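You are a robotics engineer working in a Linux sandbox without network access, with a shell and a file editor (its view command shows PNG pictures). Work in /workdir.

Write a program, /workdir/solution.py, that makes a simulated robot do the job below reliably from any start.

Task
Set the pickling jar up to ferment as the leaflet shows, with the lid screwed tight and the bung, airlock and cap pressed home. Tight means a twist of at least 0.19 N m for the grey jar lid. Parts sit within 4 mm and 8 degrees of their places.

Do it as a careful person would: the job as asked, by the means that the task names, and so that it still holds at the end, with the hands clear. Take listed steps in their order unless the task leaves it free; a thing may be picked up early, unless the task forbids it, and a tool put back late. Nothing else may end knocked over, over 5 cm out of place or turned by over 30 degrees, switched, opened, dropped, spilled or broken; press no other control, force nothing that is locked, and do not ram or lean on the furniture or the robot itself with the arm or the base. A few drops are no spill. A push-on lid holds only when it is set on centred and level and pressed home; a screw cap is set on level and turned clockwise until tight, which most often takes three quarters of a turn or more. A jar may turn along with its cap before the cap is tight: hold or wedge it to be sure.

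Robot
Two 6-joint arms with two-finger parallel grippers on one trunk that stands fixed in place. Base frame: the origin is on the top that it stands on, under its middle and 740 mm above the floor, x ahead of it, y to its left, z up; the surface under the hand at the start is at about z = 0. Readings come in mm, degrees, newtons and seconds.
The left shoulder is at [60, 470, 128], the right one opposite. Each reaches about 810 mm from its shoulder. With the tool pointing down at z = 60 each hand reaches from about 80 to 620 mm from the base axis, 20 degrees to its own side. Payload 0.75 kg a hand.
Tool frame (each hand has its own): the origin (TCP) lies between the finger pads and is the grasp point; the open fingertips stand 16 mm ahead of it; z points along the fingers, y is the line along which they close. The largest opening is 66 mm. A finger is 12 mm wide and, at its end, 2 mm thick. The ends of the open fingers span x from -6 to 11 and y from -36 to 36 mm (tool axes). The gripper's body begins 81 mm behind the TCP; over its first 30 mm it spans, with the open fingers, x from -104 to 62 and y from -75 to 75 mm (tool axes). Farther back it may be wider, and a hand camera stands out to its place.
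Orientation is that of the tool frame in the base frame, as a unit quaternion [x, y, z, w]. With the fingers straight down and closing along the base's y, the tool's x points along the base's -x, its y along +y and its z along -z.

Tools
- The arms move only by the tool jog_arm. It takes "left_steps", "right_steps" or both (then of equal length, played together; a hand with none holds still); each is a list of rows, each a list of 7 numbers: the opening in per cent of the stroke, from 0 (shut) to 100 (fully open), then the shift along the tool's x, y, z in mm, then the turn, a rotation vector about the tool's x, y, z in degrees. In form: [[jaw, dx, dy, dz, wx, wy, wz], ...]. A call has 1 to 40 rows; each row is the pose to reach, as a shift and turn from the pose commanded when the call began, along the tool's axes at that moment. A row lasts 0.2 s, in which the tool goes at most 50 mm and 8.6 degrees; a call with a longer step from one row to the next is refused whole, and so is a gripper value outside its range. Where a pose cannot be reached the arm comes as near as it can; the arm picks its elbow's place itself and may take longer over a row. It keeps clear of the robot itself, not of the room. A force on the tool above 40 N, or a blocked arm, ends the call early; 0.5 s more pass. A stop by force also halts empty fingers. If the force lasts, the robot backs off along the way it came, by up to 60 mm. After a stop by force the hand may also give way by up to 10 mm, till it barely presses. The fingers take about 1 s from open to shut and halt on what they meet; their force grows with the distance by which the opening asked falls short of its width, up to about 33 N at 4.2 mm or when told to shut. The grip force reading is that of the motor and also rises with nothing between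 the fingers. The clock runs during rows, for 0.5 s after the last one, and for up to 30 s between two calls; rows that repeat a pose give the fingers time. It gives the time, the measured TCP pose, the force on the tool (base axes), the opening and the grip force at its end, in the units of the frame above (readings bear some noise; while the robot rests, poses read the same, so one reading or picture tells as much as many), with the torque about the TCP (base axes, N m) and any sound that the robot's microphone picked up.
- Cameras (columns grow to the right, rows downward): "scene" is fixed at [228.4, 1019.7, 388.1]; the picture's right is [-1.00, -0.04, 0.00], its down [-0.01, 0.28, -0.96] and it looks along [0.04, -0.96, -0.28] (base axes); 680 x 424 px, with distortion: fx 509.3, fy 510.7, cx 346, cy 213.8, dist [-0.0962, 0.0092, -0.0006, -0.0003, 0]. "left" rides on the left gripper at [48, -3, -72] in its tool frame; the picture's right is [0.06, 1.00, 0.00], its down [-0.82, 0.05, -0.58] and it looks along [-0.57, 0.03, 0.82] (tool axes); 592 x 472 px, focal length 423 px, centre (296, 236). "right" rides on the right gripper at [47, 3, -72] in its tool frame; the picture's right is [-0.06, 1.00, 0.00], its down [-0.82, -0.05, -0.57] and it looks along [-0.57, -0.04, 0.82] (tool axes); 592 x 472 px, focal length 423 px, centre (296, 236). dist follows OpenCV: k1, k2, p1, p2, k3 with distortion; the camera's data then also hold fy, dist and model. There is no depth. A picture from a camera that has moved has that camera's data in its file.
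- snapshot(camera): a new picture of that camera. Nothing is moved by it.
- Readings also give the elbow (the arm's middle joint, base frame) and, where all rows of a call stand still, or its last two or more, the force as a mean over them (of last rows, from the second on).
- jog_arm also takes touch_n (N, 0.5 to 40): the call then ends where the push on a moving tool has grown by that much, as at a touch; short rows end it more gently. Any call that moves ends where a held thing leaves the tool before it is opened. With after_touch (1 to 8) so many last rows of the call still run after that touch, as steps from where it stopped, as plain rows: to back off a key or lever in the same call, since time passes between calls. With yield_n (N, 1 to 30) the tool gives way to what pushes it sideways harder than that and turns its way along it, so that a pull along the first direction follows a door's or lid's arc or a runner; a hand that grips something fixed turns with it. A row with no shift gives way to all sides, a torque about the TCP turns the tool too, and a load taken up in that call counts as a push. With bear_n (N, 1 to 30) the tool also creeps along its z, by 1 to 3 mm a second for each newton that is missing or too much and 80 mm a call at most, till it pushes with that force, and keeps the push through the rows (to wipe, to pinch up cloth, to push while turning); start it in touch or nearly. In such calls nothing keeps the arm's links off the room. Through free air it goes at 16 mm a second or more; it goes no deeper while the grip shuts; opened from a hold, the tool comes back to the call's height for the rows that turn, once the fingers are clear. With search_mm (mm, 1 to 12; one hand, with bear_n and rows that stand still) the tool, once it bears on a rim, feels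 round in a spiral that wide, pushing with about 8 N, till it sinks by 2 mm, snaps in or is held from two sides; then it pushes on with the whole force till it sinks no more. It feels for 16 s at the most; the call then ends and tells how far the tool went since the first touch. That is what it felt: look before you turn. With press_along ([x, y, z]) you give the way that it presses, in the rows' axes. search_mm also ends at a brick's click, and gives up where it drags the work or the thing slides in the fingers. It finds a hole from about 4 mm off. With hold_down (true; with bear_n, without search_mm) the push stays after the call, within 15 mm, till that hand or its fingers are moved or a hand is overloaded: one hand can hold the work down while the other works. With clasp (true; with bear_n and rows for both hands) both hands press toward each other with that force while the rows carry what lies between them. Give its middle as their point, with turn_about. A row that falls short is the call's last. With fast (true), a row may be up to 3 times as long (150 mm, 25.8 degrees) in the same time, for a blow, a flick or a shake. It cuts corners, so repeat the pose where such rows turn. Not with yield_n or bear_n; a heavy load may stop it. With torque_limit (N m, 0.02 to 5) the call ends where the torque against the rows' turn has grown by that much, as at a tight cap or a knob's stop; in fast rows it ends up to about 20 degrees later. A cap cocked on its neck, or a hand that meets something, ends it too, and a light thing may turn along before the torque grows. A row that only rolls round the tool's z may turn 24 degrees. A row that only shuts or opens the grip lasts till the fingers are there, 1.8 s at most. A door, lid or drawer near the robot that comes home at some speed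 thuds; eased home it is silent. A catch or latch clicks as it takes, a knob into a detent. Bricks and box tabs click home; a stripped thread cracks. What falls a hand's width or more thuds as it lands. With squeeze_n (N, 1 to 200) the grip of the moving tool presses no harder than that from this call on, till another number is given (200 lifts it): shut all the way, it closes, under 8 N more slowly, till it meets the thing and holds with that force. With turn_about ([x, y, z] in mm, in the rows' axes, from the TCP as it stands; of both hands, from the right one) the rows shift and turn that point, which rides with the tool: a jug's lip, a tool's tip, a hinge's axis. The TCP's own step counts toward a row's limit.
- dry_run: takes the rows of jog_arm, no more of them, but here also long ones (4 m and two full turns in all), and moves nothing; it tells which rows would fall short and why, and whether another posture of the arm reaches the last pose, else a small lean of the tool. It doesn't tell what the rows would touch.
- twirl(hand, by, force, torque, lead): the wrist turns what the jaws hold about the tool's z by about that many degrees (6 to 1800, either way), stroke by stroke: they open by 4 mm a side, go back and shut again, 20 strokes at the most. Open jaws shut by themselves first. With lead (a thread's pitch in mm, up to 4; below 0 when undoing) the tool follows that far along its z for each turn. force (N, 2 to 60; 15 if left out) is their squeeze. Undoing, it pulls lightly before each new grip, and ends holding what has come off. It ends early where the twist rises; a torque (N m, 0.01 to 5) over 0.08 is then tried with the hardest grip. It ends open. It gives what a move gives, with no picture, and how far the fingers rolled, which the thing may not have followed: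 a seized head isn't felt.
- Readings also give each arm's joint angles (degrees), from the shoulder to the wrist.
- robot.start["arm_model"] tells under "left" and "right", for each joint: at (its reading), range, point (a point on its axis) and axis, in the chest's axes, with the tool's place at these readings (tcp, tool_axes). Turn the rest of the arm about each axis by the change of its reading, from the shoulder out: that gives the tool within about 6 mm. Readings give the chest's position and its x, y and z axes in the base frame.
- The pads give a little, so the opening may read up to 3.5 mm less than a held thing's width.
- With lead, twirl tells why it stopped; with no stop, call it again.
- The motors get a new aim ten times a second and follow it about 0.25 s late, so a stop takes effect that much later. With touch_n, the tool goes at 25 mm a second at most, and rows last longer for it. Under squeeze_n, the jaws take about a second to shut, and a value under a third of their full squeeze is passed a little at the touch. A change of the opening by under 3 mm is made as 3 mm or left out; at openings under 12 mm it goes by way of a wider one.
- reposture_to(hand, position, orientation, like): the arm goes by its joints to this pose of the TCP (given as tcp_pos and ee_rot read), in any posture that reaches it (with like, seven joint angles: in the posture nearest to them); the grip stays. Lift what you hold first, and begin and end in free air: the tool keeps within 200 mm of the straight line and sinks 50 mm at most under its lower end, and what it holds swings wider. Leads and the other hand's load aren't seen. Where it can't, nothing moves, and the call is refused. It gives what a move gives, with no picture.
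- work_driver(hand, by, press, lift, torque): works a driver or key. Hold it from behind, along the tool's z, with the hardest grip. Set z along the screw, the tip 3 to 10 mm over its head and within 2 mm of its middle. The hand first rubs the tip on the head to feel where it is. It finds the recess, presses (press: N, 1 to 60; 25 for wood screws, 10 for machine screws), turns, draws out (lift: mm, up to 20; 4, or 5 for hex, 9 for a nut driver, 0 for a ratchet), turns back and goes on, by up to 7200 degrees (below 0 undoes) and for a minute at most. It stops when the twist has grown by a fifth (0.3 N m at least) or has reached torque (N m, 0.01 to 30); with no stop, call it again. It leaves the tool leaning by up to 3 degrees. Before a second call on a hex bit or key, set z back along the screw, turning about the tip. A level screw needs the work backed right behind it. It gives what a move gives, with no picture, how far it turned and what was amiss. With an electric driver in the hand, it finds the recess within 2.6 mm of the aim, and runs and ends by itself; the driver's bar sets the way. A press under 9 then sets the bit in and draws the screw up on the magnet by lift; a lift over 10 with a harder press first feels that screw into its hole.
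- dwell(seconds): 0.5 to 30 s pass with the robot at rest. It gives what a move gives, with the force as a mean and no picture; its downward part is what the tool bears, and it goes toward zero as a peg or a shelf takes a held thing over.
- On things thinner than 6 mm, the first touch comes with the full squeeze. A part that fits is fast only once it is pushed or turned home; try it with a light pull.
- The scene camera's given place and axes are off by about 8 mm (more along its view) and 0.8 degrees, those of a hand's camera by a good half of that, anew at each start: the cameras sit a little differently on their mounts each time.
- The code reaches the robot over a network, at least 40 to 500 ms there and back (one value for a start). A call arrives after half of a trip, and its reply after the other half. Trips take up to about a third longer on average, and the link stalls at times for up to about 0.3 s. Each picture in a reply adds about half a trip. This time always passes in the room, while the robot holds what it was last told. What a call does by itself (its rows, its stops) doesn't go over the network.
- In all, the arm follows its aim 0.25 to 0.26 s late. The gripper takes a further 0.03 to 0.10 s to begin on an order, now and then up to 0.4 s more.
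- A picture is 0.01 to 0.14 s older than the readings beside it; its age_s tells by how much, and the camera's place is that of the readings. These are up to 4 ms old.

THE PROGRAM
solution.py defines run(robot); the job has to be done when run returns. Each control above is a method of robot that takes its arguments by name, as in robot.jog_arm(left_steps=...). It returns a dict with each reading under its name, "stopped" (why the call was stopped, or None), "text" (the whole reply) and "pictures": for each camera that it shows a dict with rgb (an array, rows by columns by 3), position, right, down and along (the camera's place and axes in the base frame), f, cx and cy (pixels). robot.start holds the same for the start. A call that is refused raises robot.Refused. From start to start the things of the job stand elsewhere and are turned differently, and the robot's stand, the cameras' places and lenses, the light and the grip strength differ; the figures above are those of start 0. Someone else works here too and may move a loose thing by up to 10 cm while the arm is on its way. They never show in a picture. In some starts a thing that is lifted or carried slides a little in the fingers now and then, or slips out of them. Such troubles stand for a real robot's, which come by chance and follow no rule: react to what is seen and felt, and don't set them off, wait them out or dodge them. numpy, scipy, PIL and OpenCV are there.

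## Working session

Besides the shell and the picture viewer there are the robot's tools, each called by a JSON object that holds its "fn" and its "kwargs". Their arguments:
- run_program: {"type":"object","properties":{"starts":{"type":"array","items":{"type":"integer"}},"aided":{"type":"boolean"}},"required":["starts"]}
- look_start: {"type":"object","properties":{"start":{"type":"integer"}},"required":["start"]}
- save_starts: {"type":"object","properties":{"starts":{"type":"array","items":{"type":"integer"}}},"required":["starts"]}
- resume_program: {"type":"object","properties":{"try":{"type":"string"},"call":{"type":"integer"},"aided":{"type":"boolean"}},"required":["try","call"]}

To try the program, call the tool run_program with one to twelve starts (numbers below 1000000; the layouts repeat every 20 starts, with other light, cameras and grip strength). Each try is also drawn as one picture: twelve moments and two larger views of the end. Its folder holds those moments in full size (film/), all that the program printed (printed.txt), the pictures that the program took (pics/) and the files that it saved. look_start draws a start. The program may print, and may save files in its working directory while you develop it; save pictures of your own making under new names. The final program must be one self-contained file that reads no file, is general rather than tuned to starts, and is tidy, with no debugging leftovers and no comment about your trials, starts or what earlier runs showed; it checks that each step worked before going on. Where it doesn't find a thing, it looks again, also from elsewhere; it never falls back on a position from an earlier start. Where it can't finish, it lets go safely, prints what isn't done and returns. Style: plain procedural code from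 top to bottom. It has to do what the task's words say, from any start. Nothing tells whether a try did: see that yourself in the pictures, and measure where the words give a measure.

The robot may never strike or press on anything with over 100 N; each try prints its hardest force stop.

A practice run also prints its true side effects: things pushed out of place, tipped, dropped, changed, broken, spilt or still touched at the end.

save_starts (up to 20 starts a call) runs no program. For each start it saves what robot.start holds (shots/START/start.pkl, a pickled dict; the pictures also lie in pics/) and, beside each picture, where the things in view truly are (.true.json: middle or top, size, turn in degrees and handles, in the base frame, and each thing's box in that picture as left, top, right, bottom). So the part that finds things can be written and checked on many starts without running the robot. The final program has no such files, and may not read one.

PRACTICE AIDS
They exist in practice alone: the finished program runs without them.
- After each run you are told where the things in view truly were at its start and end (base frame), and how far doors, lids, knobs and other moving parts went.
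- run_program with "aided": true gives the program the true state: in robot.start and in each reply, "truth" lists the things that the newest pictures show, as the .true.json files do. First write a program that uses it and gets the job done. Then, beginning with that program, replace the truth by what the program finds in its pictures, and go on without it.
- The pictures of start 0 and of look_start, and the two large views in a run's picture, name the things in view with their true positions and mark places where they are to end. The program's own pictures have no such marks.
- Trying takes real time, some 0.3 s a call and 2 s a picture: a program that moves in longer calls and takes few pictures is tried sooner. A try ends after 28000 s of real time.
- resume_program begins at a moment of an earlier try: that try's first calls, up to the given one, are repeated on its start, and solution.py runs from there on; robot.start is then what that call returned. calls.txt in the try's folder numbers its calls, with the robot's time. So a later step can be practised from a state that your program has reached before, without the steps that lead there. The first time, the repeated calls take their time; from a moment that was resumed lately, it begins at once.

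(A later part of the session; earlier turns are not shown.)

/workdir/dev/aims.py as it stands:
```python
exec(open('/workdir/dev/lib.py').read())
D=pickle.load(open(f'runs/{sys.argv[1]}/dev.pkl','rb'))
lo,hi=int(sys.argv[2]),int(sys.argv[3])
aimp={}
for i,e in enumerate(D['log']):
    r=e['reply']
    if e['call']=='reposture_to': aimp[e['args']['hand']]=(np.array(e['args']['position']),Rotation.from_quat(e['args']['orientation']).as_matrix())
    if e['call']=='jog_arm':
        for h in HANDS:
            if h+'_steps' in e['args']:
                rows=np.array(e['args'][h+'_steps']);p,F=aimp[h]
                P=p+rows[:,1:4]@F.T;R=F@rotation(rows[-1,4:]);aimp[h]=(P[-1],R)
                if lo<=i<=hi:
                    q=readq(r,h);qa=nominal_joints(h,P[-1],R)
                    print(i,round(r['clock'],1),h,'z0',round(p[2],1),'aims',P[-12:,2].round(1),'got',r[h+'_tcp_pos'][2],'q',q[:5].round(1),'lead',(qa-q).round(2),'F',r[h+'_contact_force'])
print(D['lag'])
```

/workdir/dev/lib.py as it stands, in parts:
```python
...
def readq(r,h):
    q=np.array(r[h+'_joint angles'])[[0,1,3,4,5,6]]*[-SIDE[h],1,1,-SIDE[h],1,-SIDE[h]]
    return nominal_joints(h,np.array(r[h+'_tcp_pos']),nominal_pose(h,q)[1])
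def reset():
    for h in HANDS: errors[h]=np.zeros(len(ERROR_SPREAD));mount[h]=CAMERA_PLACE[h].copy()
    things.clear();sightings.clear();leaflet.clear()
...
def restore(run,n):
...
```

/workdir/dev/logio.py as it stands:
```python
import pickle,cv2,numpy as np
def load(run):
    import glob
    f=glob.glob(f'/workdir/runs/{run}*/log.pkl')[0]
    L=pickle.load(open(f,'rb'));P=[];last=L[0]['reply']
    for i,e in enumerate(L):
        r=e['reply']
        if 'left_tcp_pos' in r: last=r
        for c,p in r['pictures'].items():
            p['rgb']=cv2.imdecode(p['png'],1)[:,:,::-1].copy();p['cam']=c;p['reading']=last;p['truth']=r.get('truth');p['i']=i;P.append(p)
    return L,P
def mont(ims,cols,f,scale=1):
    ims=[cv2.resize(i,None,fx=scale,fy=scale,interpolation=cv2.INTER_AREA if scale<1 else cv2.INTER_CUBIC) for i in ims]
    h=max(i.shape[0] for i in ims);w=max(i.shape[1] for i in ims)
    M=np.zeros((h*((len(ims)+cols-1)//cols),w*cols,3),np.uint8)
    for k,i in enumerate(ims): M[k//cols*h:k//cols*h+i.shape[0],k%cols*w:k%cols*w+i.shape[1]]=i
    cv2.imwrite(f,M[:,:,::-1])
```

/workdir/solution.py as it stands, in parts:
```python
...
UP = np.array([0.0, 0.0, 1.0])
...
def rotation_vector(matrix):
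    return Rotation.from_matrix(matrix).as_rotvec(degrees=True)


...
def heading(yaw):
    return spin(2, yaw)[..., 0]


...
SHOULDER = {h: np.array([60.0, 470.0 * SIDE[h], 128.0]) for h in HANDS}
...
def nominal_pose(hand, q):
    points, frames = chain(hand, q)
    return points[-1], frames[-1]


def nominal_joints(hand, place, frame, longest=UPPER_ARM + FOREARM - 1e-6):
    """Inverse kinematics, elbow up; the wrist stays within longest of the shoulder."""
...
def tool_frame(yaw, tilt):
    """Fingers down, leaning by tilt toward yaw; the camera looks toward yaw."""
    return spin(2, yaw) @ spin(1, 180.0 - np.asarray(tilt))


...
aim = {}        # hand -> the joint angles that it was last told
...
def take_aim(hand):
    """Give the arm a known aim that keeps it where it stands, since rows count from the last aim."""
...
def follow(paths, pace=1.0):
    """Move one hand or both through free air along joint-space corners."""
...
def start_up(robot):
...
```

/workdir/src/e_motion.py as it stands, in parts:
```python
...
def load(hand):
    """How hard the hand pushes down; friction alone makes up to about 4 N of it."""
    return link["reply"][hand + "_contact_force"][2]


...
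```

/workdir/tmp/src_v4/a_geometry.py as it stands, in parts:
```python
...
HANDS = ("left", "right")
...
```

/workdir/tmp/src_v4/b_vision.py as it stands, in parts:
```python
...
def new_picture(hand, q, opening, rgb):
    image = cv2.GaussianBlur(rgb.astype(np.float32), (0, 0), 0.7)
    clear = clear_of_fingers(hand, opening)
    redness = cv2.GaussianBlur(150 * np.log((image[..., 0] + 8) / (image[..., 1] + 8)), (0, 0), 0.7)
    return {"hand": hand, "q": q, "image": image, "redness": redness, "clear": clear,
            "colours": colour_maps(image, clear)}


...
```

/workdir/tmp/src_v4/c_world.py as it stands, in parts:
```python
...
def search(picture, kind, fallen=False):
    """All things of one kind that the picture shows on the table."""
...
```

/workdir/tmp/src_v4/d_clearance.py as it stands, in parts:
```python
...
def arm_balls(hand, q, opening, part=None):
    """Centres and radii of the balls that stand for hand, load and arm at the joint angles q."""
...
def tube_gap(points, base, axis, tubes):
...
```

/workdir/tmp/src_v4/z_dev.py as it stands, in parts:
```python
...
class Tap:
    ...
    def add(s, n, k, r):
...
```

View /workdir/tmp/show.png

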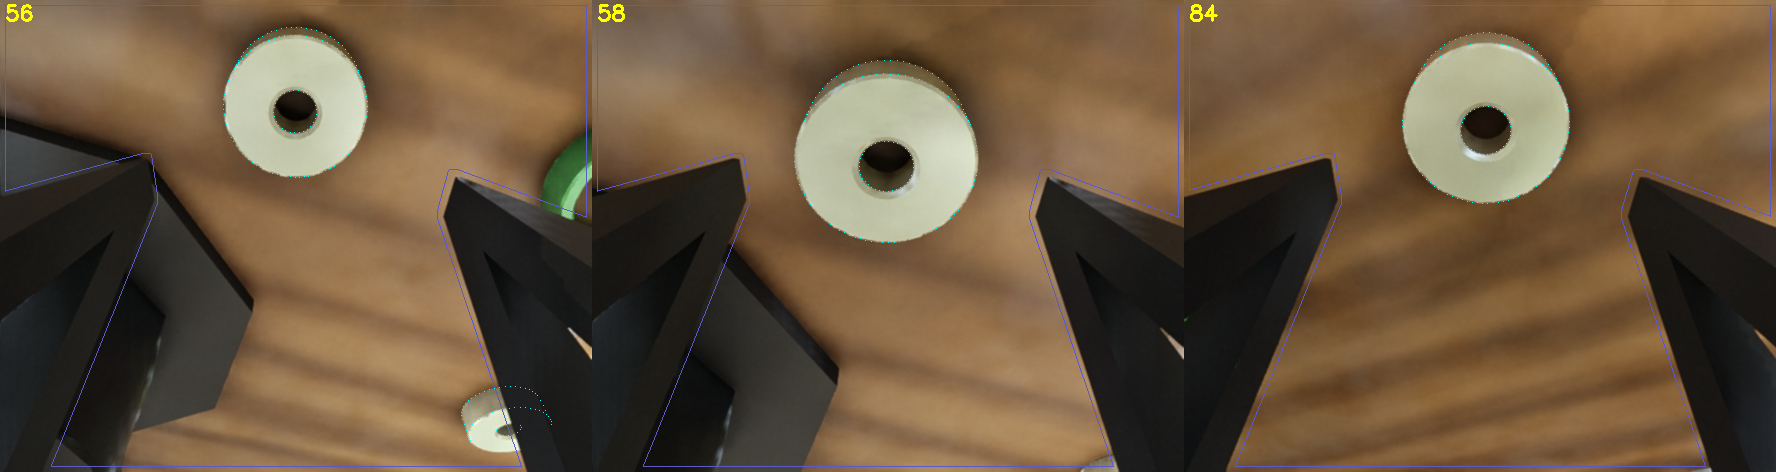

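```bash
cd /workdir; python3 dev/aims.py 021_start201 55 66 | cut -c1-260;  python3 dev/aims.py 021_start201 208 224 | cut -c1-300; python3 - <<'E'
import pickle
D=pickle.load(open('/workdir/runs/021_start201/dev.pkl','rb'))
for i in (57,59,60,63):
    r=D['log'][i]['reply']; print(i,{k:v for k,v in r.items() if k not in('png','truth') and not k.startswith('right')})
print(D['log'][0]['reply']['arm_model']['left'])
print(D['errors'])
E
sed -n 55,66p runs/021_start201/calls.txt | cut -c1-400
```

```text
55 102.6 left z0 202.8 aims [210.4 204.6 197.5 189.1 179.5 168.7 156.8 143.8 129.8 114.8  98.9  90.6] got 88.5 q [-32.2 -29.2 145.    0.7  65.7] lead [ 0.52 -0.99  0.17 -0.14 -0.24  0.52] F [4.0, -3.9, 0.9]
57 104.4 left z0 90.6 aims [82.6 68.6 55.3 48.8] got 50.2 q [-31.7 -24.7 150.5   0.8  54.8] lead [ 0.24  0.41  0.04  0.08 -0.04  0.09] F [-0.1, -1.8, 3.6]
59 105.9 left z0 48.8 aims [45.1 39.4 32.2 25.1 21.6] got 39.9 q [-31.5 -22.9 151.7   0.8  51.7] lead [ 0.08  3.75  1.79 -0.2  -4.67 -0.19] F [0.1, -0.4, 3.5]
60 107.2 left z0 21.6 aims [31.4 27.6 23.4] got 40.7 q [-31.8 -23.1 151.6   0.8  52.5] lead [-0.07  3.29  1.89 -0.29 -4.97 -0.24] F [2.2, -0.5, 2.3]
61 108.6 left z0 23.4 aims [32.  27.8 23.6] got 42.0 q [-31.8 -23.4 151.5   0.9  52.6] lead [-0.05  3.64  1.91 -0.3  -4.99 -0.33] F [0.6, -0.2, 2.7]
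62 109.9 left z0 23.6 aims [33.  28.2 23.7] got 42.5 q [-31.5 -23.6 151.6   0.9  52.5] lead [-0.11  3.7   1.97 -0.32 -4.91 -0.5 ] F [-0.3, -0.6, 3.6]
63 111.1 left z0 23.7 aims [33.3 28.4 23.7] got 43.2 q [-31.7 -23.9 151.6   0.9  52.5] lead [-0.05  3.96  1.95 -0.54 -5.04 -0.03] F [0.8, 0.7, 2.8]
64 113.0 left z0 23.7 aims [23.7 23.7] got 42.5 q [-31.9 -24.  151.8   0.9  52.3] lead [ 0.16  4.02  1.74 -0.54 -4.79  0.28] F [-0.2, 0.0, 3.1]
65 114.3 left z0 23.7 aims [23.7 23.7] got 42.3 q [-31.9 -23.9 151.8   0.9  52.3] lead [ 0.15  3.93  1.75 -0.54 -4.81  0.27] F [0.7, 0.5, 3.5]
66 116.1 left z0 23.7 aims [ 51.2  62.7  74.5  86.8  99.5 106. ] got 116.6 q [-31.7 -33.3 141.8   0.7  71.9] lead [-0.13  0.63  1.78 -0.14 -3.56 -0.37] F [-0.3, -0.5, -5.0]
{'left': array([[ 0.16,  0.32,  0.41,  0.16, -0.21,  0.2 ],
       [-0.16, -0.32,  0.37, -0.16, -0.23, -0.2 ]]), 'right': array([[-0.12, -0.1 , -0.  , -0.06,  0.08, -0.12],
       [ 0.07,  0.19, -0.01,  0.13,  0.06,  0.17]])}
208 409.5 left z0 290.7 aims [318.6 294.2 267.9 241.9 215.4 188.6 161.5 134.4 107.3  93.8] got 347.8 q [-77.8 -47.7 102.4   2.3 125.4] lead [ 43.76  -5.21  53.11  -0.84 -56.58  57.07] F [0.7, 3.7, -7.2]
210 411.0 left z0 93.8 aims [235.7 221.3 206.7 192.1 177.4 162.8 148.2 133.8 119.6 105.5  91.8  85.1] got 351.0 q [-77.9 -47.1 101.5   2.3 125.7] lead [ 46.18  17.38  44.65  -1.59 -60.75 -75.77] F [-0.8, 1.3, -5.1]
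212 412.2 left z0 85.1 aims [202.7 192.6 182.5 172.4 162.3 152.2 142.1 132.  121.9 111.8 101.6  91.5] got 351.2 q [-77.6 -47.1 101.4   2.3 125.6] lead [ 43.    12.16  46.45  -1.29 -57.45 -61.48] F [-0.8, 2.1, -4.0]
213 413.8 left z0 91.5 aims [81.4 71.3 61.2 51.1 46. ] got 308.4 q [-84.9 -47.8 111.2   2.2 117.7] lead [ 53.2   23.63  39.94  -1.49 -63.33 -50.95] F [1.1, -1.9, 5.2]
215 415.4 left z0 46.0 aims [213.8 208.2 202.6 197.  191.4 185.8 180.2 174.6 169.  163.3 157.7 152.1] got 348.5 q [-104.4  -46.9  102.     2.1  125.5] lead [ 57.34   0.28  39.52  -0.76 -39.36 -17.22] F [2.1, 1.1, -6.8]
216 420.9 left z0 152.1 aims [79.  73.4 67.8 62.2 56.5 50.9 45.3 39.7 34.1 28.6 23.  20.1] got 220.7 q [-90.1 -45.7 128.    1.2  98.3] lead [ 58.45  26.46  25.96  -0.49 -51.64 -16.1 ] F [0.1, 0.9, 1.4]
217 423.2 left z0 20.1 aims [144.1 165.9 187.2 208.  186.1 163.3 139.7 115.7  91.3  66.8  42.3  30.2] got 364.1 q [-156.5  -40.8   96.3    2.2  125.4] lead [ 99.92  22.03  55.58  12.22 -74.66   2.02] F [2.3, -0.2, -5.8]
218 424.2 left z0 30.2 aims [331.9 329.9 327.8 325.7 323.6 321.4 319.3 317.1 314.9 312.7 310.4 308.2] got 369.4 q [-159.   -39.5   94.6    2.4  125.7] lead [148.62  17.68   4.18 -21.19 -14.49 211.05] F [3.4, 0.1, -7.3]
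219 425.1 left z0 308.2 aims [305.9 303.7 301.4 300.3] got 369.1 q [-160.9  -39.2   94.5    2.4  125.7] lead [169.15  19.86   4.45 -23.86 -16.23 239.24] F [3.2, -1.5, -6.2]
220 429.0 right z0 311.0 aims [304.3 303.4 302.5 301.7 300.9 300.1 299.3 298.6 297.9 297.2 296.6 296.3] got 292.2 q [ 78.5  -6.5  85.1   1.5 101.2] lead [ 0.38  0.1  -0.9  -0.18 -0.15  0.51] F [-0.4, -5.9, -3.6]
222 433.9 right z0 296.3 aims [303.8 304.3 304.9 305.4 306.1 306.7 307.4 308.1 308.9 309.6 310.4 310.8] got 305.2 q [ -5.4 -19.5  97.6  20.2 108.1] lead [-0.55 -1.4   0.09  0.42  0.36 -0.6 ] F [5.3, 0.2, 3.1]
{'left': array([[ 0.16,  0.32,  0.41,  0.16, -0.21,  0.2 ],
       [-0.16, -0.32,  0.37, -0.16, -0.23, -0.2 ]]), 'right': array([[-0.12, -0.1 , -0.  , -0.06,  0.08, -0.12],
       [ 0.07,  0.19, -0.01,  0.13,  0.06,  0.17]])}
57 {'stopped': None, 'clock': 104.4, 'left_tcp_pos': [205.8, 382.7, 50.2], 'left_ee_rot': [0.992, 0.124, -0.002, -0.008], 'left_contact_force': [-0.1, -1.8, 3.6], 'left_ft_torque': [0.08, 0.19, 0.03], 'left_opening': 65.6, 'left_gripper_force': 0.1, 'left_joint angles': [31.7, -24.7, 0.0, 150.5, -0.8, 54.8, -133.8], 'left_elbow': [0.0, 506.9, 426.1], "left joints allow a turn about the tool's z of": [40.0, 0.0], 'chest position': [-0.1, 0.1, 128.1], 'chest axes': [[1.0, 0.0, 0.0], [0.0, 1.0, 0.0], [0.0, 0.0, 1.0]]}
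59 {'stopped': None, 'clock': 105.9, 'left_tcp_pos': [206.3, 382.8, 39.9], 'left_ee_rot': [0.992, 0.126, -0.001, -0.007], 'left_contact_force': [0.1, -0.4, 3.5], 'left_ft_torque': [0.05, 0.11, 0.0], 'left_opening': 65.6, 'left_gripper_force': 0.1, 'left_joint angles': [31.5, -22.9, 0.0, 151.7, -0.8, 51.7, -133.6], 'left_elbow': [7.1, 502.1, 428.0], 'left hand out of reach, approached as far as the arm can': "row 3 (row 3: the arm would meet the robot's body; short by 6.0 mm and 0.0 degrees)", "left joints allow a turn about the tool's z of": [40.0, 0.0], 'chest position': [-0.1, 0.1, 128.1], 'chest axes': [[1.0, 0.0, 0.0], [0.0, 1.0, 0.0], [0.0, 0.0, 1.0]]}
60 {'stopped': None, 'clock': 107.2, 'left_tcp_pos': [204.3, 383.2, 40.7], 'left_ee_rot': [0.992, 0.124, -0.003, -0.009], 'left_contact_force': [2.2, -0.5, 2.3], 'left_ft_torque': [0.08, 0.13, -0.06], 'left_opening': 65.6, 'left_gripper_force': 0.0, 'left_joint angles': [31.8, -23.1, 0.0, 151.7, -0.8, 52.4, -133.6], 'left_elbow': [7.1, 503.0, 427.0], "left joints allow a turn about the tool's z of": [40.0, 0.0], 'chest position': [-0.1, 0.1, 128.1], 'chest axes': [[1.0, 0.0, 0.0], [0.0, 1.0, 0.0], [0.0, 0.0, 1.0]]}
63 {'stopped': None, 'clock': 111.1, 'left_tcp_pos': [205.4, 383.0, 43.2], 'left_ee_rot': [0.992, 0.123, 0.002, -0.006], 'left_contact_force': [0.8, 0.7, 2.8], 'left_ft_torque': [0.13, 0.13, -0.06], 'left_opening': 65.6, 'left_gripper_force': 0.0, 'left_joint angles': [31.8, -23.9, 0.0, 151.6, -0.9, 52.5, -133.6], 'left_elbow': [2.9, 505.0, 425.9], "left joints allow a turn about the tool's z of": [40.0, 0.0], 'chest position': [-0.1, 0.1, 128.1], 'chest axes': [[1.0, 0.0, 0.0], [0.0, 1.0, 0.0], [0.0, 0.0, 1.0]]}
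{'at': [39.23, 2.18, 0.0, 83.4, -0.04, 95.1, 39.22], 'range': [[-175.0, 175.0], [-104.0, 70.0], [0.0, 0.0], [2.0, 178.0], [-175.0, 175.0], [-105.0, 126.0], [-175.0, 175.0]], 'point': [[60.0, 470.0, -48.0], [60.0, 470.0, 0.0], [60.0, 470.0, 0.0], [114.9, 425.1, 297.6], [269.4, 299.0, 313.0], [346.6, 236.0, 320.7], [345.7, 236.8, 215.9]], 'axis': [[0.0, 0.0, -1.0], [0.6325, 0.7746, 0.0], [0.0, 0.0, 0.0], [0.6325, 0.7746, 0.0], [-0.7723, 0.6306, -0.0771], [0.6324, 0.7746, 0.0007], [0.0087, -0.008, 0.9999]], 'slides': [False, False, False, False, False, False, False], 'tcp': [345.0, 237.6, 120.9], 'tool_axes': [[-1.0, -0.0007, 0.0079], [-0.0006, 1.0, 0.008], [-0.0079, 0.008, -0.9999]]}
{'left': array([ 0.02706947, -0.16061734, -0.28234169, -0.72461533, -1.25861742,
        0.03118081, -0.0058047 ,  0.29252366, -0.33847981,  0.2819395 ,
       -1.12946588, -2.32535161,  0.19095278,  0.74516257,  0.6256816 ,
        0.72701394, -0.18555586, -0.10054748]), 'right': array([ 0.10285281,  0.23424456, -0.2078207 , -1.5849973 ,  0.15303465,
        1.44785694, -0.11478908,  0.1703434 , -0.32557113, -0.28515404,
        1.13860018, -2.98959989,  0.92001627,  0.83519882,  0.70054659,
        0.24262065, -0.23134975, -0.07288012])}
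55 102.6 s jog_arm
56 102.8 s snapshot
57 104.4 s jog_arm
58 104.5 s snapshot
59 105.9 s jog_arm
60 107.2 s jog_arm
61 108.6 s jog_arm
62 109.9 s jog_arm
63 111.1 s jog_arm
64 113.0 s jog_arm
65 114.3 s jog_arm
66 116.1 s jog_arm
```

```bash
cd /workdir; cat > dev/short.py <<'E'
exec(open('/workdir/dev/lib.py').read())
import collections
keys=collections.Counter()
for f in sorted(glob.glob(f'/workdir/runs/{sys.argv[1]}*/dev.pkl')):
    try: D=pickle.load(open(f,'rb'))
    except Exception as e: print(f,e); continue
    k=0
    for i,e in enumerate(D['log']):
        r=e['reply']
        for key in r:
            keys[key]+=1
            if 'out of reach' in key:
                h=key.split()[0]
                k+=1
                if k<=4: print(f.split('/')[-2],i,h,r[h+'_tcp_pos'],readq(r,h).round(0),r[key][:110])
    if k>4: print('   ...',k)
print(keys)
E
python3 dev/short.py 0 2>&1 | cut -c1-260 | tail -70; ls -d runs/*start21 runs/*start61 runs/*start1 runs/*start41
```

```text
015_start62 288 right [163.5, -305.3, 41.9] [ 20.  -7. 150.  42.  63.  36.] row 2 (row 2: the arm would meet the robot's body; short by 9.0 mm and 0.0 degrees)
015_start63 170 left [216.7, 378.5, 26.5] [-28. -19. 152.  -3.  46. 105.] row 5 (row 5: the arm would meet the robot's body; short by 4.0 mm and 0.0 degrees)
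015_start63 171 left [216.5, 378.6, 26.3] [-28. -19. 152.  -3.  46. 105.] row 1 (row 1: the arm would meet the robot's body; short by 4.0 mm and 1.0 degrees)
016_start89 55 left [134.8, 242.1, 66.2] [ -55.  -29.  158.  -43.   30. -107.] row 2 (row 2: the arm would meet the robot's body; short by 8.0 mm and 0.0 degrees)
016_start89 57 left [133.3, 241.8, 64.2] [ -56.  -29.  158.  -44.   29. -106.] row 10 (row 10: the arm would meet the robot's body; short by 5.0 mm and 0.0 degrees)
016_start89 61 left [56.3, 260.1, 83.0] [ -85.  -40.  157.  -11.   37. -172.] row 4 (row 4: joint 6 at its end (1 is at the shoulder); short by 10.0 mm and 1.0 degrees)
016_start89 82 left [298.0, 495.4, 394.6] [ 18. -12.  71. -18. 125.  99.] row 2 (row 2: joint 5 at its end (1 is at the shoulder); short by 19.0 mm and 0.0 degrees)
   ... 17
021_start201 59 left [206.3, 382.8, 39.9] [-32. -23. 152.   1.  52. 134.] row 3 (row 3: the arm would meet the robot's body; short by 6.0 mm and 0.0 degrees)
021_start201 111 left [204.9, 384.5, 42.7] [-31. -23. 151.   1.  53. -46.] row 7 (row 7: the arm would meet the robot's body; short by 4.0 mm and 0.0 degrees)
021_start201 163 left [205.4, 384.4, 61.1] [-31. -27. 150.   1.  58. -91.] row 7 (row 7: the arm would meet the robot's body; short by 9.0 mm and 0.0 degrees)
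021_start201 208 left [79.6, 410.2, 347.8] [-78. -48. 102.   2. 125. -61.] row 1 (row 1: joint 5 at its end (1 is at the shoulder); short by 8.0 mm and 0.0 degrees)
   ... 10
Counter({'stopped': 22568, 'truth': 22568, 'png': 22568, 'clock': 16582, 'left_tcp_pos': 16582, 'left_ee_rot': 16582, 'left_contact_force': 16582, 'left_ft_torque': 16582, 'left_opening': 16582, 'left_gripper_force': 16582, 'left_joint angles': 16582, 'left_el
runs/007_start21
runs/015_start61ls: cannot access 'runs/*start1': No such file or directory
ls: cannot access 'runs/*start41': No such file or directory
```

```bash
cd /workdir; python3 dev/short.py 0 2>&1 | tail -1 | fold -w 220; grep -n "plan first\|plan second\|gripped first\|gripped second" runs/015_start61/notes.txt runs/007_start21/notes.txt | cut -c1-200; cat > dev/tight.py <<'E'
exec(open('/workdir/dev/lib.py').read())
rows=[]
for f in sorted(glob.glob(f'/workdir/runs/0*/dev.pkl')):
    try: D=pickle.load(open(f,'rb'))
    except Exception as e: continue
    for i,e in enumerate(D['log']):
        r=e['reply']
        if 'clock' in r and e['call']=='jog_arm':
            for h in HANDS:
                if h+'_steps' in e['args']:
                    q=readq(r,h)
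                    if q[2]>146: rows.append((q[2],f.split('/')[-2],i,h,q.round(1).tolist(),r[h+'_tcp_pos'],any('out of reach' in k for k in r)))
rows.sort(key=lambda r:-r[0])
seen=set()
for r in rows:
    key=(r[1],r[2]//6,r[6])
    if key not in seen: seen.add(key);print(*r[1:])
E
python3 dev/tight.py | head -50
```

```text
Counter({'stopped': 22568, 'truth': 22568, 'png': 22568, 'clock': 16582, 'left_tcp_pos': 16582, 'left_ee_rot': 16582, 'left_contact_force': 16582, 'left_ft_torque': 16582, 'left_opening': 16582, 'left_gripper_force': 165
82, 'left_joint angles': 16582, 'left_elbow': 16582, 'right_tcp_pos': 16582, 'right_ee_rot': 16582, 'right_contact_force': 16582, 'right_ft_torque': 16582, 'right_opening': 16582, 'right_gripper_force': 16582, 'right_joi
nt angles': 16582, 'right_elbow': 16582, 'chest position': 16582, 'chest axes': 16582, "right joints allow a turn about the tool's z of": 8880, "left joints allow a turn about the tool's z of": 7832, 'taken': 5986, 'stop
s so far': 1842, 'left_mean force': 1659, 'right_mean force': 1659, 'heard': 97, 'arm_model': 53, 'stopped in row 2 (right hand)': 32, 'left hand out of reach, approached as far as the arm can': 29, 'stopped in row 3 (ri
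ght hand)': 10, 'stopped in row 2 (left hand)': 9, 'stopped in row 5 (right hand)': 2, 'stopped in row 3 (left hand)': 2, 'stopped in row 6 (right hand)': 1, 'right hand out of reach, approached as far as the arm can': 1
, 'stopped in row 10 (left hand)': 1, 'stopped in row 5 (left hand)': 1, 'stopped in row 7 (left hand)': 1})
runs/015_start61/notes.txt:46:[105 231] plan first weight left 10 0.0 -60.0 -90.0 0.27 None
runs/015_start61/notes.txt:49:[111 243] gripped first weight 45.6 [-0.6  0.1 12.5] [ 0.  0. -1.]
runs/015_start61/notes.txt:59:[125 266] plan second weight left 10 0.0 -105.0 -90.0 0.03 None
runs/015_start61/notes.txt:62:[133 279] gripped second weight 45.9 [ 2.1 -0.8 15.7] [-0.  0. -1.]
016_start89 57 left [-55.6, -28.7, 158.2, -44.5, 29.3, -106.1] [133.3, 241.8, 64.2] True
016_start89 53 left [-54.6, -30.9, 157.7, -41.0, 31.5, -109.8] [135.5, 245.7, 71.3] False
016_start89 63 left [-84.8, -39.7, 156.8, -11.4, 37.4, -171.8] [55.0, 260.3, 81.9] False
016_start89 61 left [-84.7, -39.9, 156.7, -10.9, 37.5, -171.7] [56.3, 260.1, 83.0] True
015_start60 86 left [-40.8, -23.1, 156.7, -1.4, 43.0, 6.0] [183.6, 358.9, 21.1] False
021_start220 82 left [-39.1, -22.7, 156.6, -3.6, 43.1, 23.5] [183.4, 358.5, 20.5] False
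013_start40 81 left [-41.5, -22.8, 156.5, -0.7, 43.3, 3.9] [183.5, 358.4, 21.1] False
016_start89 58 left [-64.5, -31.7, 156.0, -31.8, 31.4, -128.4] [110.2, 237.3, 76.1] False
015_start60 83 left [-41.3, -29.0, 154.1, -1.1, 51.5, 5.1] [181.2, 359.4, 47.2] False
015_start67 311 right [50.4, -25.1, 153.7, 2.3, 41.5, -12.1] [180.4, -316.3, 40.7] False
015_start67 312 right [50.5, -25.2, 153.3, 2.2, 42.0, -11.6] [181.3, -314.9, 43.1] False
015_start61 111 left [-31.5, -18.9, 153.1, 0.7, 47.3, 28.5] [205.0, 383.3, 22.1] False
017_start63 186 left [-27.2, -18.1, 152.5, -3.6, 44.7, 105.2] [216.9, 379.3, 22.1] False
015_start63 175 left [-27.5, -18.8, 152.3, -3.3, 45.8, 104.9] [215.9, 379.4, 25.2] False
015_start63 173 left [-27.6, -18.8, 152.2, -3.3, 45.9, 104.8] [215.9, 379.1, 25.4] False
021_start224 32 left [-26.0, -20.0, 152.2, -4.5, 42.4, 39.9] [230.3, 375.1, 30.2] False
019_start64 35 left [-25.7, -20.5, 152.2, -4.7, 42.7, 40.5] [230.6, 375.7, 31.7] False
019_start63 182 left [-27.6, -18.1, 152.2, -3.3, 45.2, 104.8] [217.4, 378.5, 23.5] False
017_start63 185 left [-27.2, -18.1, 152.1, -3.5, 45.1, 105.1] [218.4, 378.9, 23.6] False
015_start63 171 left [-27.7, -18.9, 152.0, -3.3, 46.0, 104.7] [216.5, 378.6, 26.3] True
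021_start224 36 left [-26.2, -20.4, 152.0, -4.5, 42.7, 39.4] [231.3, 373.9, 32.5] False
015_start68 72 left [-78.6, -17.2, 151.9, -0.5, 42.2, 130.5] [96.9, 281.4, 21.7] False
021_start201 105 left [-33.6, -53.8, 151.9, 1.5, 72.7, -2.9] [164.5, 406.6, 113.9] False
021_start201 64 left [-31.9, -24.0, 151.8, 0.9, 52.3, 133.4] [204.7, 382.7, 42.5] False
017_start68 100 left [-78.9, -17.1, 151.8, 0.2, 42.1, 9.7] [97.5, 281.0, 21.5] False
019_start64 36 left [-26.1, -20.3, 151.8, -4.6, 42.4, 40.1] [233.0, 373.4, 32.8] False
021_start201 91 left [-31.4, -23.2, 151.8, 0.7, 52.4, -1.0] [204.0, 384.3, 40.4] False
021_start201 59 left [-31.5, -22.9, 151.7, 0.8, 51.7, 133.6] [206.3, 382.8, 39.9] True
017_start63 443 right [38.7, -22.0, 151.6, -8.3, 39.1, 26.3] [238.2, -350.3, 42.2] False
017_start63 444 right [39.0, -21.9, 151.6, -7.8, 39.5, 26.0] [235.7, -350.1, 41.3] False
021_start201 143 left [-31.8, -26.0, 151.6, 1.0, 54.3, 43.3] [202.8, 384.8, 49.4] False
021_start201 116 left [-31.3, -24.2, 151.6, 0.6, 53.5, -45.5] [203.2, 384.9, 44.2] False
021_start201 86 left [-31.6, -22.9, 151.6, 0.7, 52.5, -1.3] [204.3, 383.6, 40.3] False
021_start201 79 left [-34.3, -53.6, 151.4, 1.7, 73.4, -4.0] [163.8, 406.0, 115.8] False
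021_start201 111 left [-31.2, -23.3, 151.3, 0.7, 53.2, -46.1] [204.9, 384.5, 42.7] True
021_start201 113 left [-31.3, -24.2, 151.2, 0.6, 54.1, -45.4] [203.5, 384.7, 45.6] False
021_start201 137 left [-31.7, -24.1, 151.1, 1.0, 53.8, 43.3] [204.9, 383.7, 46.0] False
019_start63 289 right [29.4, -21.6, 151.1, 5.6, 40.3, -37.9] [239.1, -354.8, 42.1] False
013_start40 84 left [-41.6, -30.6, 151.0, -0.6, 56.6, 3.8] [184.1, 357.3, 65.1] False
021_start201 131 left [-33.5, -53.7, 150.9, 1.6, 73.8, -3.3] [164.8, 406.9, 118.7] False
021_start201 157 left [-34.8, -53.7, 150.6, 1.9, 74.6, -4.7] [163.1, 406.3, 120.2] False
021_start201 57 left [-31.7, -24.7, 150.5, 0.8, 54.8, 133.8] [205.8, 382.7, 50.2] False
009_start30 319 right [88.2, -56.2, 150.4, -13.9, 35.3, 24.9] [95.0, -233.5, 198.8] False
009_start38 312 right [47.8, -15.3, 150.3, 3.8, 45.8, -132.3] [179.2, -324.6, 21.4] False
009_start30 314 right [87.6, -56.1, 150.3, -12.6, 35.3, 23.7] [95.2, -233.3, 198.9] False
009_start38 311 right [47.7, -16.2, 150.2, 3.8, 46.0, -132.4] [180.2, -323.7, 24.5] False
009_start30 305 right [88.2, -56.8, 150.1, -17.2, 31.9, 26.0] [98.6, -226.5, 214.3] False
009_start30 310 right [88.2, -56.7, 150.1, -15.4, 33.0, 25.0] [96.7, -228.6, 210.1] False
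015_start62 308 right [24.0, -10.5, 150.1, 38.5, 60.3, -137.5] [161.5, -306.7, 42.0] False
015_start62 377 right [23.9, -10.6, 149.9, 38.1, 60.5, -137.3] [162.4, -307.2, 42.6] Falsegrep: runs/007_start21/notes.txt: No such file or directory
```

```bash
cd /workdir; cat > dev/exp_self.py <<'E'


def run(robot):
    start_up(robot)
    h='left'
    take_aim(h)
    out=[]
    for b in (-35,):
        q0=nominal_joints(h,SHOULDER[h]*[1,1,0]+heading(b)*330+UP*230,tool_frame(b,0))
        follow({h:[q0]})
        o,A=nominal_pose(h,aim[h])
        for z,tilts in ((20,(0,-20,20,-45,45)),(60,(0,)),(130,(0,-30,30)),(240,(0,))):
          for tilt in tilts:
            for rel in range(-165,166,15 if tilt==0 else 30):
                F=tool_frame(b+rel,tilt)
                rs=np.r_[380,380,np.linspace(330,108,38)]
                P=SHOULDER[h]*[1,1,0]+np.outer(rs,heading(b))+UP*z
                P[0,2]=200
                rows=np.c_[np.full(40,100),(P-o)@A,np.tile(rotation_vector(A.T@F),(40,1))]
                try:
                    r=robot.dry_run(left_steps=rows.tolist())
                    out.append((b,z,tilt,rel,rs,r['text']))
                except robot.Refused as e:
                    out.append((b,z,tilt,rel,rs,'REF '+str(e)))
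    print(out[0][-1][:900]);print(out[10][-1][:900])
    import pickle
    pickle.dump(out,open('self.pkl','wb'))
E
cat src/[a-y]_*.py | grep -v '#DEV' > solution.py; cat dev/exp_self.py >> solution.py
```

```text
(no output)
```

{"fn": "run_program", "kwargs": {"starts": [201], "aided": true}}

```text
start 201: the program ran to its end; ended at 28 s after 166 calls; force stops 0; side effects: none; picture: runs/022_start201/film.png
truly, at the start (base frame, mm): pickling jar middle [166.0, -29.0, 63.0], turned 177.0 degrees; white press plate middle [260.0, 130.0, 18.0], turned 24.0 degrees; stoneware weight middle [63.0, 198.0, 8.0], turned -91.0 degrees; stoneware weight middle [203.0, 380.0, 8.0], turned -137.0 degrees; green batch collar middle [214.0, 248.0, 8.0], turned 164.0 degrees; blue float middle [77.0, -216.0, 17.0], turned 165.0 degrees; grey jar lid middle [367.0, 3.0, 25.0], turned -10.0 degrees; orange rubber bung middle [221.0, -300.0, 12.0], turned -77.0 degrees; clear airlock middle [212.0, -155.0, 18.0], turned -104.0 degrees; red airlock cap middle [469.0, -113.0, 8.0], turned -102.0 degrees; leaflet middle [559.0, 315.0, 133.0], turned -91.0 degrees
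truly, at the end (base frame, mm): pickling jar middle [166.0, -29.0, 63.0], turned 177.0 degrees; white press plate middle [260.0, 130.0, 18.0], turned 24.0 degrees; stoneware weight middle [63.0, 198.0, 8.0], turned -91.0 degrees; stoneware weight middle [203.0, 380.0, 8.0], turned -137.0 degrees; green batch collar middle [214.0, 248.0, 8.0], turned 164.0 degrees; blue float middle [77.0, -216.0, 17.0], turned 165.0 degrees; grey jar lid middle [367.0, 3.0, 25.0], turned -10.0 degrees; orange rubber bung middle [221.0, -300.0, 12.0], turned -77.0 degrees; clear airlock middle [212.0, -155.0, 18.0], turned -104.0 degrees; red airlock cap middle [469.0, -113.0, 8.0], turned -102.0 degrees; leaflet middle [559.0, 315.0, 133.0], turned -91.0 degrees
left hand would fall short: row 32, 33, 34, 35, 36, 37, 38, 39, 40 (row 32: the arm would meet the robot's body; short by 4.0 mm and 0.0 degrees; no clear posture reaches the last pose from here)
left hand would fall short: row 34, 35, 36, 37, 38, 39, 40 (row 34: the arm would meet the robot's body; short by 3.0 mm and 0.0 degrees; no clear posture reaches the last pose from here)
```

```bash
cd /workdir; cat > dev/t_self.py <<'E'
exec(open('/workdir/dev/lib.py').read())
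import re,collections
reset()
out=pickle.load(open('runs/022_start201/self.pkl','rb'))
T=collections.defaultdict(list);data=[]
for b,z,tilt,rel,rs,text in out:
    m=re.search(r'\(row (\d+): ([^;]*);',text)
    if not m: T[z,tilt].append(f'{rel}:ok' if 'REF' not in text else 'REF');continue
    k=int(m.group(1));why=m.group(2)
    T[z,tilt].append(f"{rel}:{rs[k-1]:.0f}"+('' if 'body' in why else why[:7].replace('joint ','j')))
    if 'body' in why and k>3: data.append((b,z,tilt,rel,rs[k-1],rs[k-2]))
for k,v in T.items(): print(k,' '.join(v))
pickle.dump(data,open('tmp/selfdata.pkl','wb'))
E
python3 dev/t_self.py
```

```text
(20, 0) -165:156 -150:156 -135:168 -120:174 -105:174 -90:174 -75:174 -60:174 -45:168 -30:156 -15:144 0:126 15:144 30:156 45:168 60:174 75:174 90:174 105:174 120:174 135:168 150:156 165:150
(20, -20) -165:246 -135:192 -105:192 -75:174 -45:150 -15:120 15:120 45:150 75:174 105:192 135:186 165:246
(20, 20) -165:120 -135:150 -105:168 -75:192 -45:186 -15:198 15:198 45:186 75:192 105:168 135:150 165:120
(20, -45) -165:270 -135:222 -105:192 -75:162 -45:138 -15:380j5 15:380j5 45:138 75:162 105:192 135:222 165:270
(20, 45) -165:380j5 -135:138 -105:162 -75:192 -45:222 -15:216 15:216 45:222 75:192 105:162 135:138 165:380j5
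(60, 0) -165:132 -150:144 -135:156 -120:162 -105:168 -90:162 -75:168 -60:162 -45:156 -30:144 -15:132 0:120 15:132 30:144 45:156 60:162 75:168 90:162 105:168 120:162 135:156 150:144 165:132
(130, 0) -165:ok -150:ok -135:ok -120:ok -105:ok -90:ok -75:ok -60:ok -45:ok -30:ok -15:ok 0:ok 15:ok 30:ok 45:ok 60:ok 75:ok 90:ok 105:ok 120:ok 135:ok 150:ok 165:ok
(130, -30) -165:132 -135:108 -105:ok -75:ok -45:ok -15:ok 15:ok 45:ok 75:ok 105:ok 135:108 165:126
(130, 30) -165:ok -135:ok -105:ok -75:ok -45:108 -15:108 15:108 45:114 75:ok 105:ok 135:ok 165:ok
(240, 0) -165:ok -150:ok -135:ok -120:ok -105:ok -90:ok -75:ok -60:ok -45:ok -30:ok -15:ok 0:ok 15:ok 30:ok 45:ok 60:ok 75:ok 90:ok 105:ok 120:ok 135:ok 150:ok 165:ok
```

```bash
cd /workdir; cat > dev/t_self2.py <<'E'
exec(open('/workdir/dev/lib.py').read())
reset()
data=pickle.load(open('tmp/selfdata.pkl','rb'));h='left'
Q=np.array([nominal_joints(h,SHOULDER[h]*[1,1,0]+heading(b)*(r+3)+UP*z,tool_frame(b+rel,tilt)) for b,z,tilt,rel,r,_ in data])
C,rad=arm_balls(h,Q,66)
C,rad=C[:,:-12],rad[:-12]
def gap(tubes): return (tube_gap(C,SHOULDER[h]*[1,1,0],UP,tubes)-rad).min(1)
g=gap([(-99,108,0,22),(-99,70,0,100)]);print('now',g.min(),g.mean(),g.max())
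res=[]
for R in range(50,130,5):
  for H in range(80,200,10):
    g=gap([(-99,108,0,22),(-99,R,0,H)]);res.append((g.std(),R,H,g.min(),g.mean(),g.max()))
for r in sorted(res)[:12]: print(np.round(r,1))
for R,H in ((90,140),(95,150)):
  g=gap([(-99,108,0,22),(-99,R,0,H)])
  print(R,H,[(d[1],d[2],d[3],int(x)) for d,x in zip(data,g) if d[3]>=0])
E
python3 dev/t_self2.py
```

```text
now -10.999999999999915 22.564398805241556 49.92304845413264
[  8.8 120.  120.  -43.  -16.6   5.4]
[  8.8 110.  100.  -23.   -3.2  25.4]
[  8.9 100.   90.  -13.    7.8  39.5]
[  8.9 125.  120.  -43.  -20.2   0.7]
[  8.9 105.  100.  -23.    0.6  28.8]
[  8.9 105.   90.  -13.    4.5  36.4]
[  8.9 120.  110.  -33.  -13.8  11.4]
[  9.  115.  120.  -43.  -12.8   7.5]
[  9.  125.  130.  -53.  -22.9  -3.8]
[  9.  95.  90. -13.  11.  43.]
[  9.  115.  110.  -33.  -10.   14.7]
[  9.  115.  100.  -23.5  -7.   22.5]
90 140 [(20, 0, 0, -30), (20, 0, 15, -10), (20, 0, 30, 8), (20, 0, 45, 18), (20, 0, 60, 11), (20, 0, 75, 2), (20, 0, 90, 0), (20, 0, 105, 2), (20, 0, 120, 11), (20, 0, 135, -6), (20, 0, 150, -35), (20, 0, 165, -44), (20, -20, 15, -6), (20, -20, 45, 12), (20, -20, 75, 17), (20, -20, 105, 11), (20, -20, 135, 0), (20, -20, 165, 6), (20, 20, 15, 21), (20, 20, 45, 8), (20, 20, 75, 11), (20, 20, 105, 11), (20, 20, 135, 1), (20, 20, 165, -23), (20, -45, 45, 0), (20, -45, 75, 16), (20, -45, 105, 11), (20, -45, 135, 14), (20, -45, 165, -1), (20, 45, 15, -22), (20, 45, 45, 19), (20, 45, 75, 11), (20, 45, 105, 16), (20, 45, 135, 0), (60, 0, 0, -22), (60, 0, 15, -22), (60, 0, 30, -3), (60, 0, 45, 9), (60, 0, 60, 2), (60, 0, 75, 0), (60, 0, 90, -8), (60, 0, 105, 0), (60, 0, 120, 2), (60, 0, 135, 4), (60, 0, 150, -3), (60, 0, 165, -3), (130, -30, 135, -13), (130, -30, 165, 4), (130, 30, 15, -5), (130, 30, 45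, -9)]
95 150 [(20, 0, 0, -35), (20, 0, 15, -15), (20, 0, 30, 3), (20, 0, 45, 13), (20, 0, 60, 6), (20, 0, 75, -2), (20, 0, 90, -5), (20, 0, 105, -2), (20, 0, 120, 6), (20, 0, 135, -11), (20, 0, 150, -40), (20, 0, 165, -54), (20, -20, 15, -11), (20, -20, 45, 12), (20, -20, 75, 12), (20, -20, 105, 6), (20, -20, 135, -4), (20, -20, 165, 1), (20, 20, 15, 16), (20, 20, 45, 3), (20, 20, 75, 6), (20, 20, 105, 6), (20, 20, 135, -6), (20, 20, 165, -33), (20, -45, 45, 0), (20, -45, 75, 16), (20, -45, 105, 6), (20, -45, 135, 14), (20, -45, 165, -1), (20, 45, 15, -27), (20, 45, 45, 14), (20, 45, 75, 6), (20, 45, 105, 16), (20, 45, 135, 0), (60, 0, 0, -32), (60, 0, 15, -27), (60, 0, 30, -8), (60, 0, 45, 2), (60, 0, 60, -5), (60, 0, 75, -8), (60, 0, 90, -17), (60, 0, 105, -8), (60, 0, 120, -5), (60, 0, 135, -6), (60, 0, 150, -13), (60, 0, 165, -13), (130, -30, 135, -20), (130, -30, 165, -5), (130, 30, 15, -13), (130, 30, 45, -15)]
```

```bash
cd /workdir; for s in 209 218; do echo == $s; n=$(grep -n "TROUBLE the bung is not seen" runs/021_start$s/notes.txt | head -1 | cut -d: -f1); sed -n "$((n-16)),$((n+14))p" runs/021_start$s/notes.txt | cut -c1-250; done
```

```text
== 209
[242 418]    look l lid:0.87/0.5[-0.4 -0.2 -0.3] collar:0.86/0.6[-0.5  0.5  0.7] part 0.90 [ 4.1 -0.3 18. ] [-15.1   0.1] mine [ -0.5  -0.3 176.7] true [  0.  -1. 177.] tilt 0
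[244 421]    after trim base [ 0.3  0.4 15.7] tilt [ 0.2 -0.3] F [3.3, -6.3, 2.1] Mz -0.02 open 27.0
[245 423]     lower 156 miss [-0.1  0.9  2.2] F 2.2 None
[246 425]     lower 151 miss [-0.2  0.4 -0.9] F 2.3 None
[247 426]     lower 148.5 miss [-0.3 -0.   0.6] F 3.8 None
[248 428]     lower 146.5 miss [-0.3  0.1  2.5] F 10.4 None
[248 428]    down base [-0.4 -0.1  0. ] tilt [0.1 0.3] F [-1.0, 0.7, 10.4] Mz -0.03 open 27.0
[251 432] press left -75.0 0.0
[253 434]    look l lid:0.84/0.6[-0.2 -0.3  0.3] collar:0.86/0.6[-0.3  0.3  2. ] bung:0.85/1.0[-0.3  0.4  1.3]
[253 434]    seated bung 0.15 0.85087717 [-0.2  0.5  1.2]
[255 438]    look l collar:0.67/0.6[-0.7  0.1 -0.7] bung:0.78/1.0[ 1.  -0.4 -3.2]
[255 438]    seated bung 0.13 0.7819837 [ 0.9 -0.2 -3. ]
[257 444]    look l collar:0.86/0.7[0.5 0.7 1.8] bung:0.93/1.0[0.2 0.7 0.5]
[257 444]    seated bung 0.09 0.92923677 [0.2 0.6 0.5]
[259 447]    look l collar:0.83/0.7[0.1 0.7 2.1] bung:0.86/1.0[0.3 0.5 0.3]
[259 447]    seated bung 0.11 0.8568753 [0.2 0.3 0.2]
[259 447] TROUBLE the bung is not seen in its place
[261 450]    look l jar:0.98/1.0[ 0.5 -0.7  1.6] collar:0.84/0.7[-0.3  1.2  2.8] bung:0.92/0.9[ 0.2 -0.1  1. ]
[263 455]    look l collar:0.77/0.7[-0.3 -1.3  2.7] bung:0.89/1.0[ 0.2 -0.7 -0.7]
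[266 464]    look l jar:1.00/1.0[0.2 0.1 6.9] collar:0.92/0.7[1.2 0.3 1.8] bung:0.96/1.0[0.7 0.3 1.3]
[268 466]    look l jar:1.00/0.7[-0.8 -0.8  0.2] collar:0.88/0.3[-0.6 -0.4 -0.6]
[270 470]    look l jar:0.98/1.0[0.9 1.5 4.2] collar:0.86/0.7[1.2 2.8 2.5] bung:0.95/0.9[ 0.2  0.4 -0.5]
[272 473]    look l jar:1.00/0.5[0.4 1.7 4.5]
[272 473] found jar [214.8  64.7  43. ] [0. 0. 1.]
[274 478]    look l jar:1.00/1.0[-1.2  0.9  5.1] collar:0.73/0.7[-5.4  2.4  5. ] bung:0.80/0.8[-1.   1.2  1.2]
[276 483]    look l jar:1.00/1.0[-0.4  1.4  2.4] collar:0.82/0.7[0.2 3.7 0.5] bung:0.92/0.8[-0.5  1.6 -0.4]
[278 488]    look l collar:0.84/0.6[-0.5  1.7  1.3] bung:0.77/1.0[ 1.1  0.9 -2.6]
[278 488]    seated bung 0.13 0.7676768 [ 0.7 -0.1 -2.4]
[280 494]    look l collar:0.83/0.7[0.4 0.5 1.8] bung:0.91/1.0[-0.2  0.2  0.4]
[280 494]    seated bung 0.08 0.9122214 [-0.1  0.1  0.3]
[282 498]    look l collar:0.82/0.7[-0.2  0.5  1.8] bung:0.88/1.0[-0.1 -0.  -0.1]
== 218
[207 409]    look r lid:0.76/0.5[ 0.1 -0.6 -0.9] collar:0.85/0.5[-0.4 -0.5  2. ] part 0.49 [-0.4  0.  17. ] [ 0.1 -0. ] mine [  0.7  -1.7 197.1] true [  0.   0. 198.] tilt 0
[209 412]    look r lid:0.85/0.4[-0.2  0.1 -0.7] collar:0.90/0.5[-0.3  0.3  1.4] part 0.70 [ 0.7 -0.1 16.8] [-3.8 -1.8] mine [ -0.8  -1.5 175.6] true [ -1.   0. 176.] tilt 1
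[213 418]    after trim base [ 0.2 -1.6 16.8] tilt [0.1 1.1] F [1.4, 8.0, 1.7] Mz 0.03 open 27.0
[214 420]     lower 156 miss [-0.3 -0.3 -0.7] F 1.0 None
[215 422]     lower 151 miss [-0.7 -0.6 -1.1] F 5.3 None
[216 424]     lower 148.5 miss [-0.6 -0.2  1. ] F 14.0 None
[216 424]    down base [-0.6 -0.2  0.5] tilt [ 0.1 -0.1] F [-1.0, 0.5, 14.0] Mz 0.08 open 27.0
[219 429] press right 75.0 0.0
[221 430]    look r lid:0.78/0.6[-0.4  0.5  2.4] collar:0.87/0.6[-0.3  0.8  3.3] bung:0.88/1.0[-0.5  0.3  1.9]
[221 430]    seated bung 0.1 0.88495576 [-0.2 -0.6  1.7]
[223 434]    look r collar:0.72/0.6[-0.1  0.3  1.3] bung:0.94/1.0[-0.1 -1.  -0.4]
[223 434]    seated bung 0.02 0.9368421 [-0.1 -0.5 -0.7]
[225 441]    look r collar:0.94/0.5[ 0.  -0.3  1.7] bung:0.92/1.0[ 0.6 -0.7 -2. ]
[225 441]    seated bung 0.03 0.91752577 [ 0.5 -0.4 -2. ]
[227 445]    look r collar:0.81/0.6[-0.  -0.2  2.1] bung:0.89/1.0[ 0.2 -0.  -0.6]
[227 445]    seated bung 0.07 0.89 [ 0.1  0.1 -0.5]
[227 445] TROUBLE the bung is not seen in its place
[229 448]    look r jar:0.98/1.0[ 0.4 -1.5  6.9] collar:0.83/0.7[-0.5 -1.9  2.6] bung:0.91/0.9[-0.1 -0.7  0.8]
[231 454]    look r jar:1.00/1.0[ 0.1 -1.   1.6] collar:0.89/0.7[1.1 0.2 1.4] bung:0.87/1.0[ 0.3 -0.2  1.2]
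[234 463]    look r jar:0.97/1.0[-0.2  0.5 10.2] collar:0.81/0.7[-1.   0.9  2.2] bung:0.82/1.0[0.1 0.3 0.1]
[237 474]    look l 
[239 479]    look l jar:1.00/1.0[ 1.   0.  -1.4]
[239 479] found jar [135.8 -87.8  43. ] [0. 0. 1.]
[242 486]    look r jar:1.00/1.0[-0.4  0.   2.9] collar:0.91/0.7[ 1.6 -1.7  2. ] bung:0.88/0.8[-0.5 -1.6  1.1]
[244 492]    look r jar:1.00/1.0[-1.2 -1.7  4. ] collar:0.66/0.7[-5.2 -3.8  5.1] bung:0.73/0.8[-1.  -2.1 -0.1]
[246 498]    look r collar:0.71/0.6[-0.3 -0.6  1.7] bung:0.94/1.0[-1.5 -1.4 -0.4]
[246 498]    seated bung 0.02 0.93877554 [-0.   0.  -0.4]
[248 504]    look r collar:0.91/0.5[ 0.5 -0.2  1.9] bung:0.92/1.0[ 1.  -0.  -1.8]
[248 504]    seated bung 0.03 0.91752577 [ 0.7  0.1 -1.8]
[250 508]    look r collar:0.82/0.6[ 0.2 -0.7  2.2] bung:0.93/1.0[ 0.5 -0.3  0.3]
[250 508]    seated bung 0.07 0.93 [ 0.3 -0.2  0.3]
```

```bash
cd /workdir; cat > dev/colmap.py <<'E'
exec(open('/workdir/dev/lib.py').read())
col=sys.argv[1];rows=[]
for a in sys.argv[2:]:
    run,n=a.split(':');D,k=restore(run,int(n));h=k['hand']
    rgb=np.ascontiguousarray(cv2.imdecode(D['log'][k['i']]['reply']['png'][h],1)[:,:,::-1])
    p=new_picture(h,k['q'],k['opening'],rgb)
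    m=np.repeat((p['colours'][col]*255).astype(np.uint8)[...,None],3,2)
    rows.append(cv2.resize(np.vstack([rgb,m]),None,fx=.7,fy=.7))
cv2.imwrite('/workdir/tmp/show.png',np.hstack(rows)[:,:,::-1])
E
python3 dev/colmap.py orange 021_start209:253 021_start209:257 021_start218:221 021_start218:223; grep -h "seated \(bung\|collar\|float\|cap\)" runs/02[01]*/notes.txt runs/019*/notes.txt | awk '{print $4,$5}' | sort | awk '{a[$1]=a[$1]" "$2} END{for(k in a)print k,a[k]}' | fold -w 220
```

```text
bung  0.02 0.02 0.02 0.02 0.02 0.03 0.03 0.03 0.03 0.03 0.07 0.07 0.07 0.08 0.08 0.08 0.08 0.09 0.1 0.11 0.11 0.11 0.12 0.13 0.13 0.15 0.76 0.78 0.78 0.79 0.81 0.82 0.84 0.85 0.85 0.86 0.86 0.86 0.86 0.86 0.87 0.87 0.87 
0.87 0.87 0.88 0.88 0.88 0.88 0.88 0.89 0.89 0.89 0.9 0.9 0.9
cap  0.97 0.97 0.97 0.97 0.98 0.98 0.99 0.99 0.99 0.99 0.99 0.99 0.99 0.99 0.99 0.99 0.99 0.99 0.99 0.99 0.99 0.99 0.99 0.99 0.99 0.99 0.99 0.99 0.99 1.0
float  0.28 0.36 0.4 0.41 0.67 0.67 0.68 0.68 0.8 0.8 0.81 0.82 0.82 0.85 0.98
collar  0.24 0.3 0.37 0.37 0.4 0.4 0.43 0.48 0.52 0.52 0.54 0.55 0.56 0.57 0.59 0.6 0.61
```

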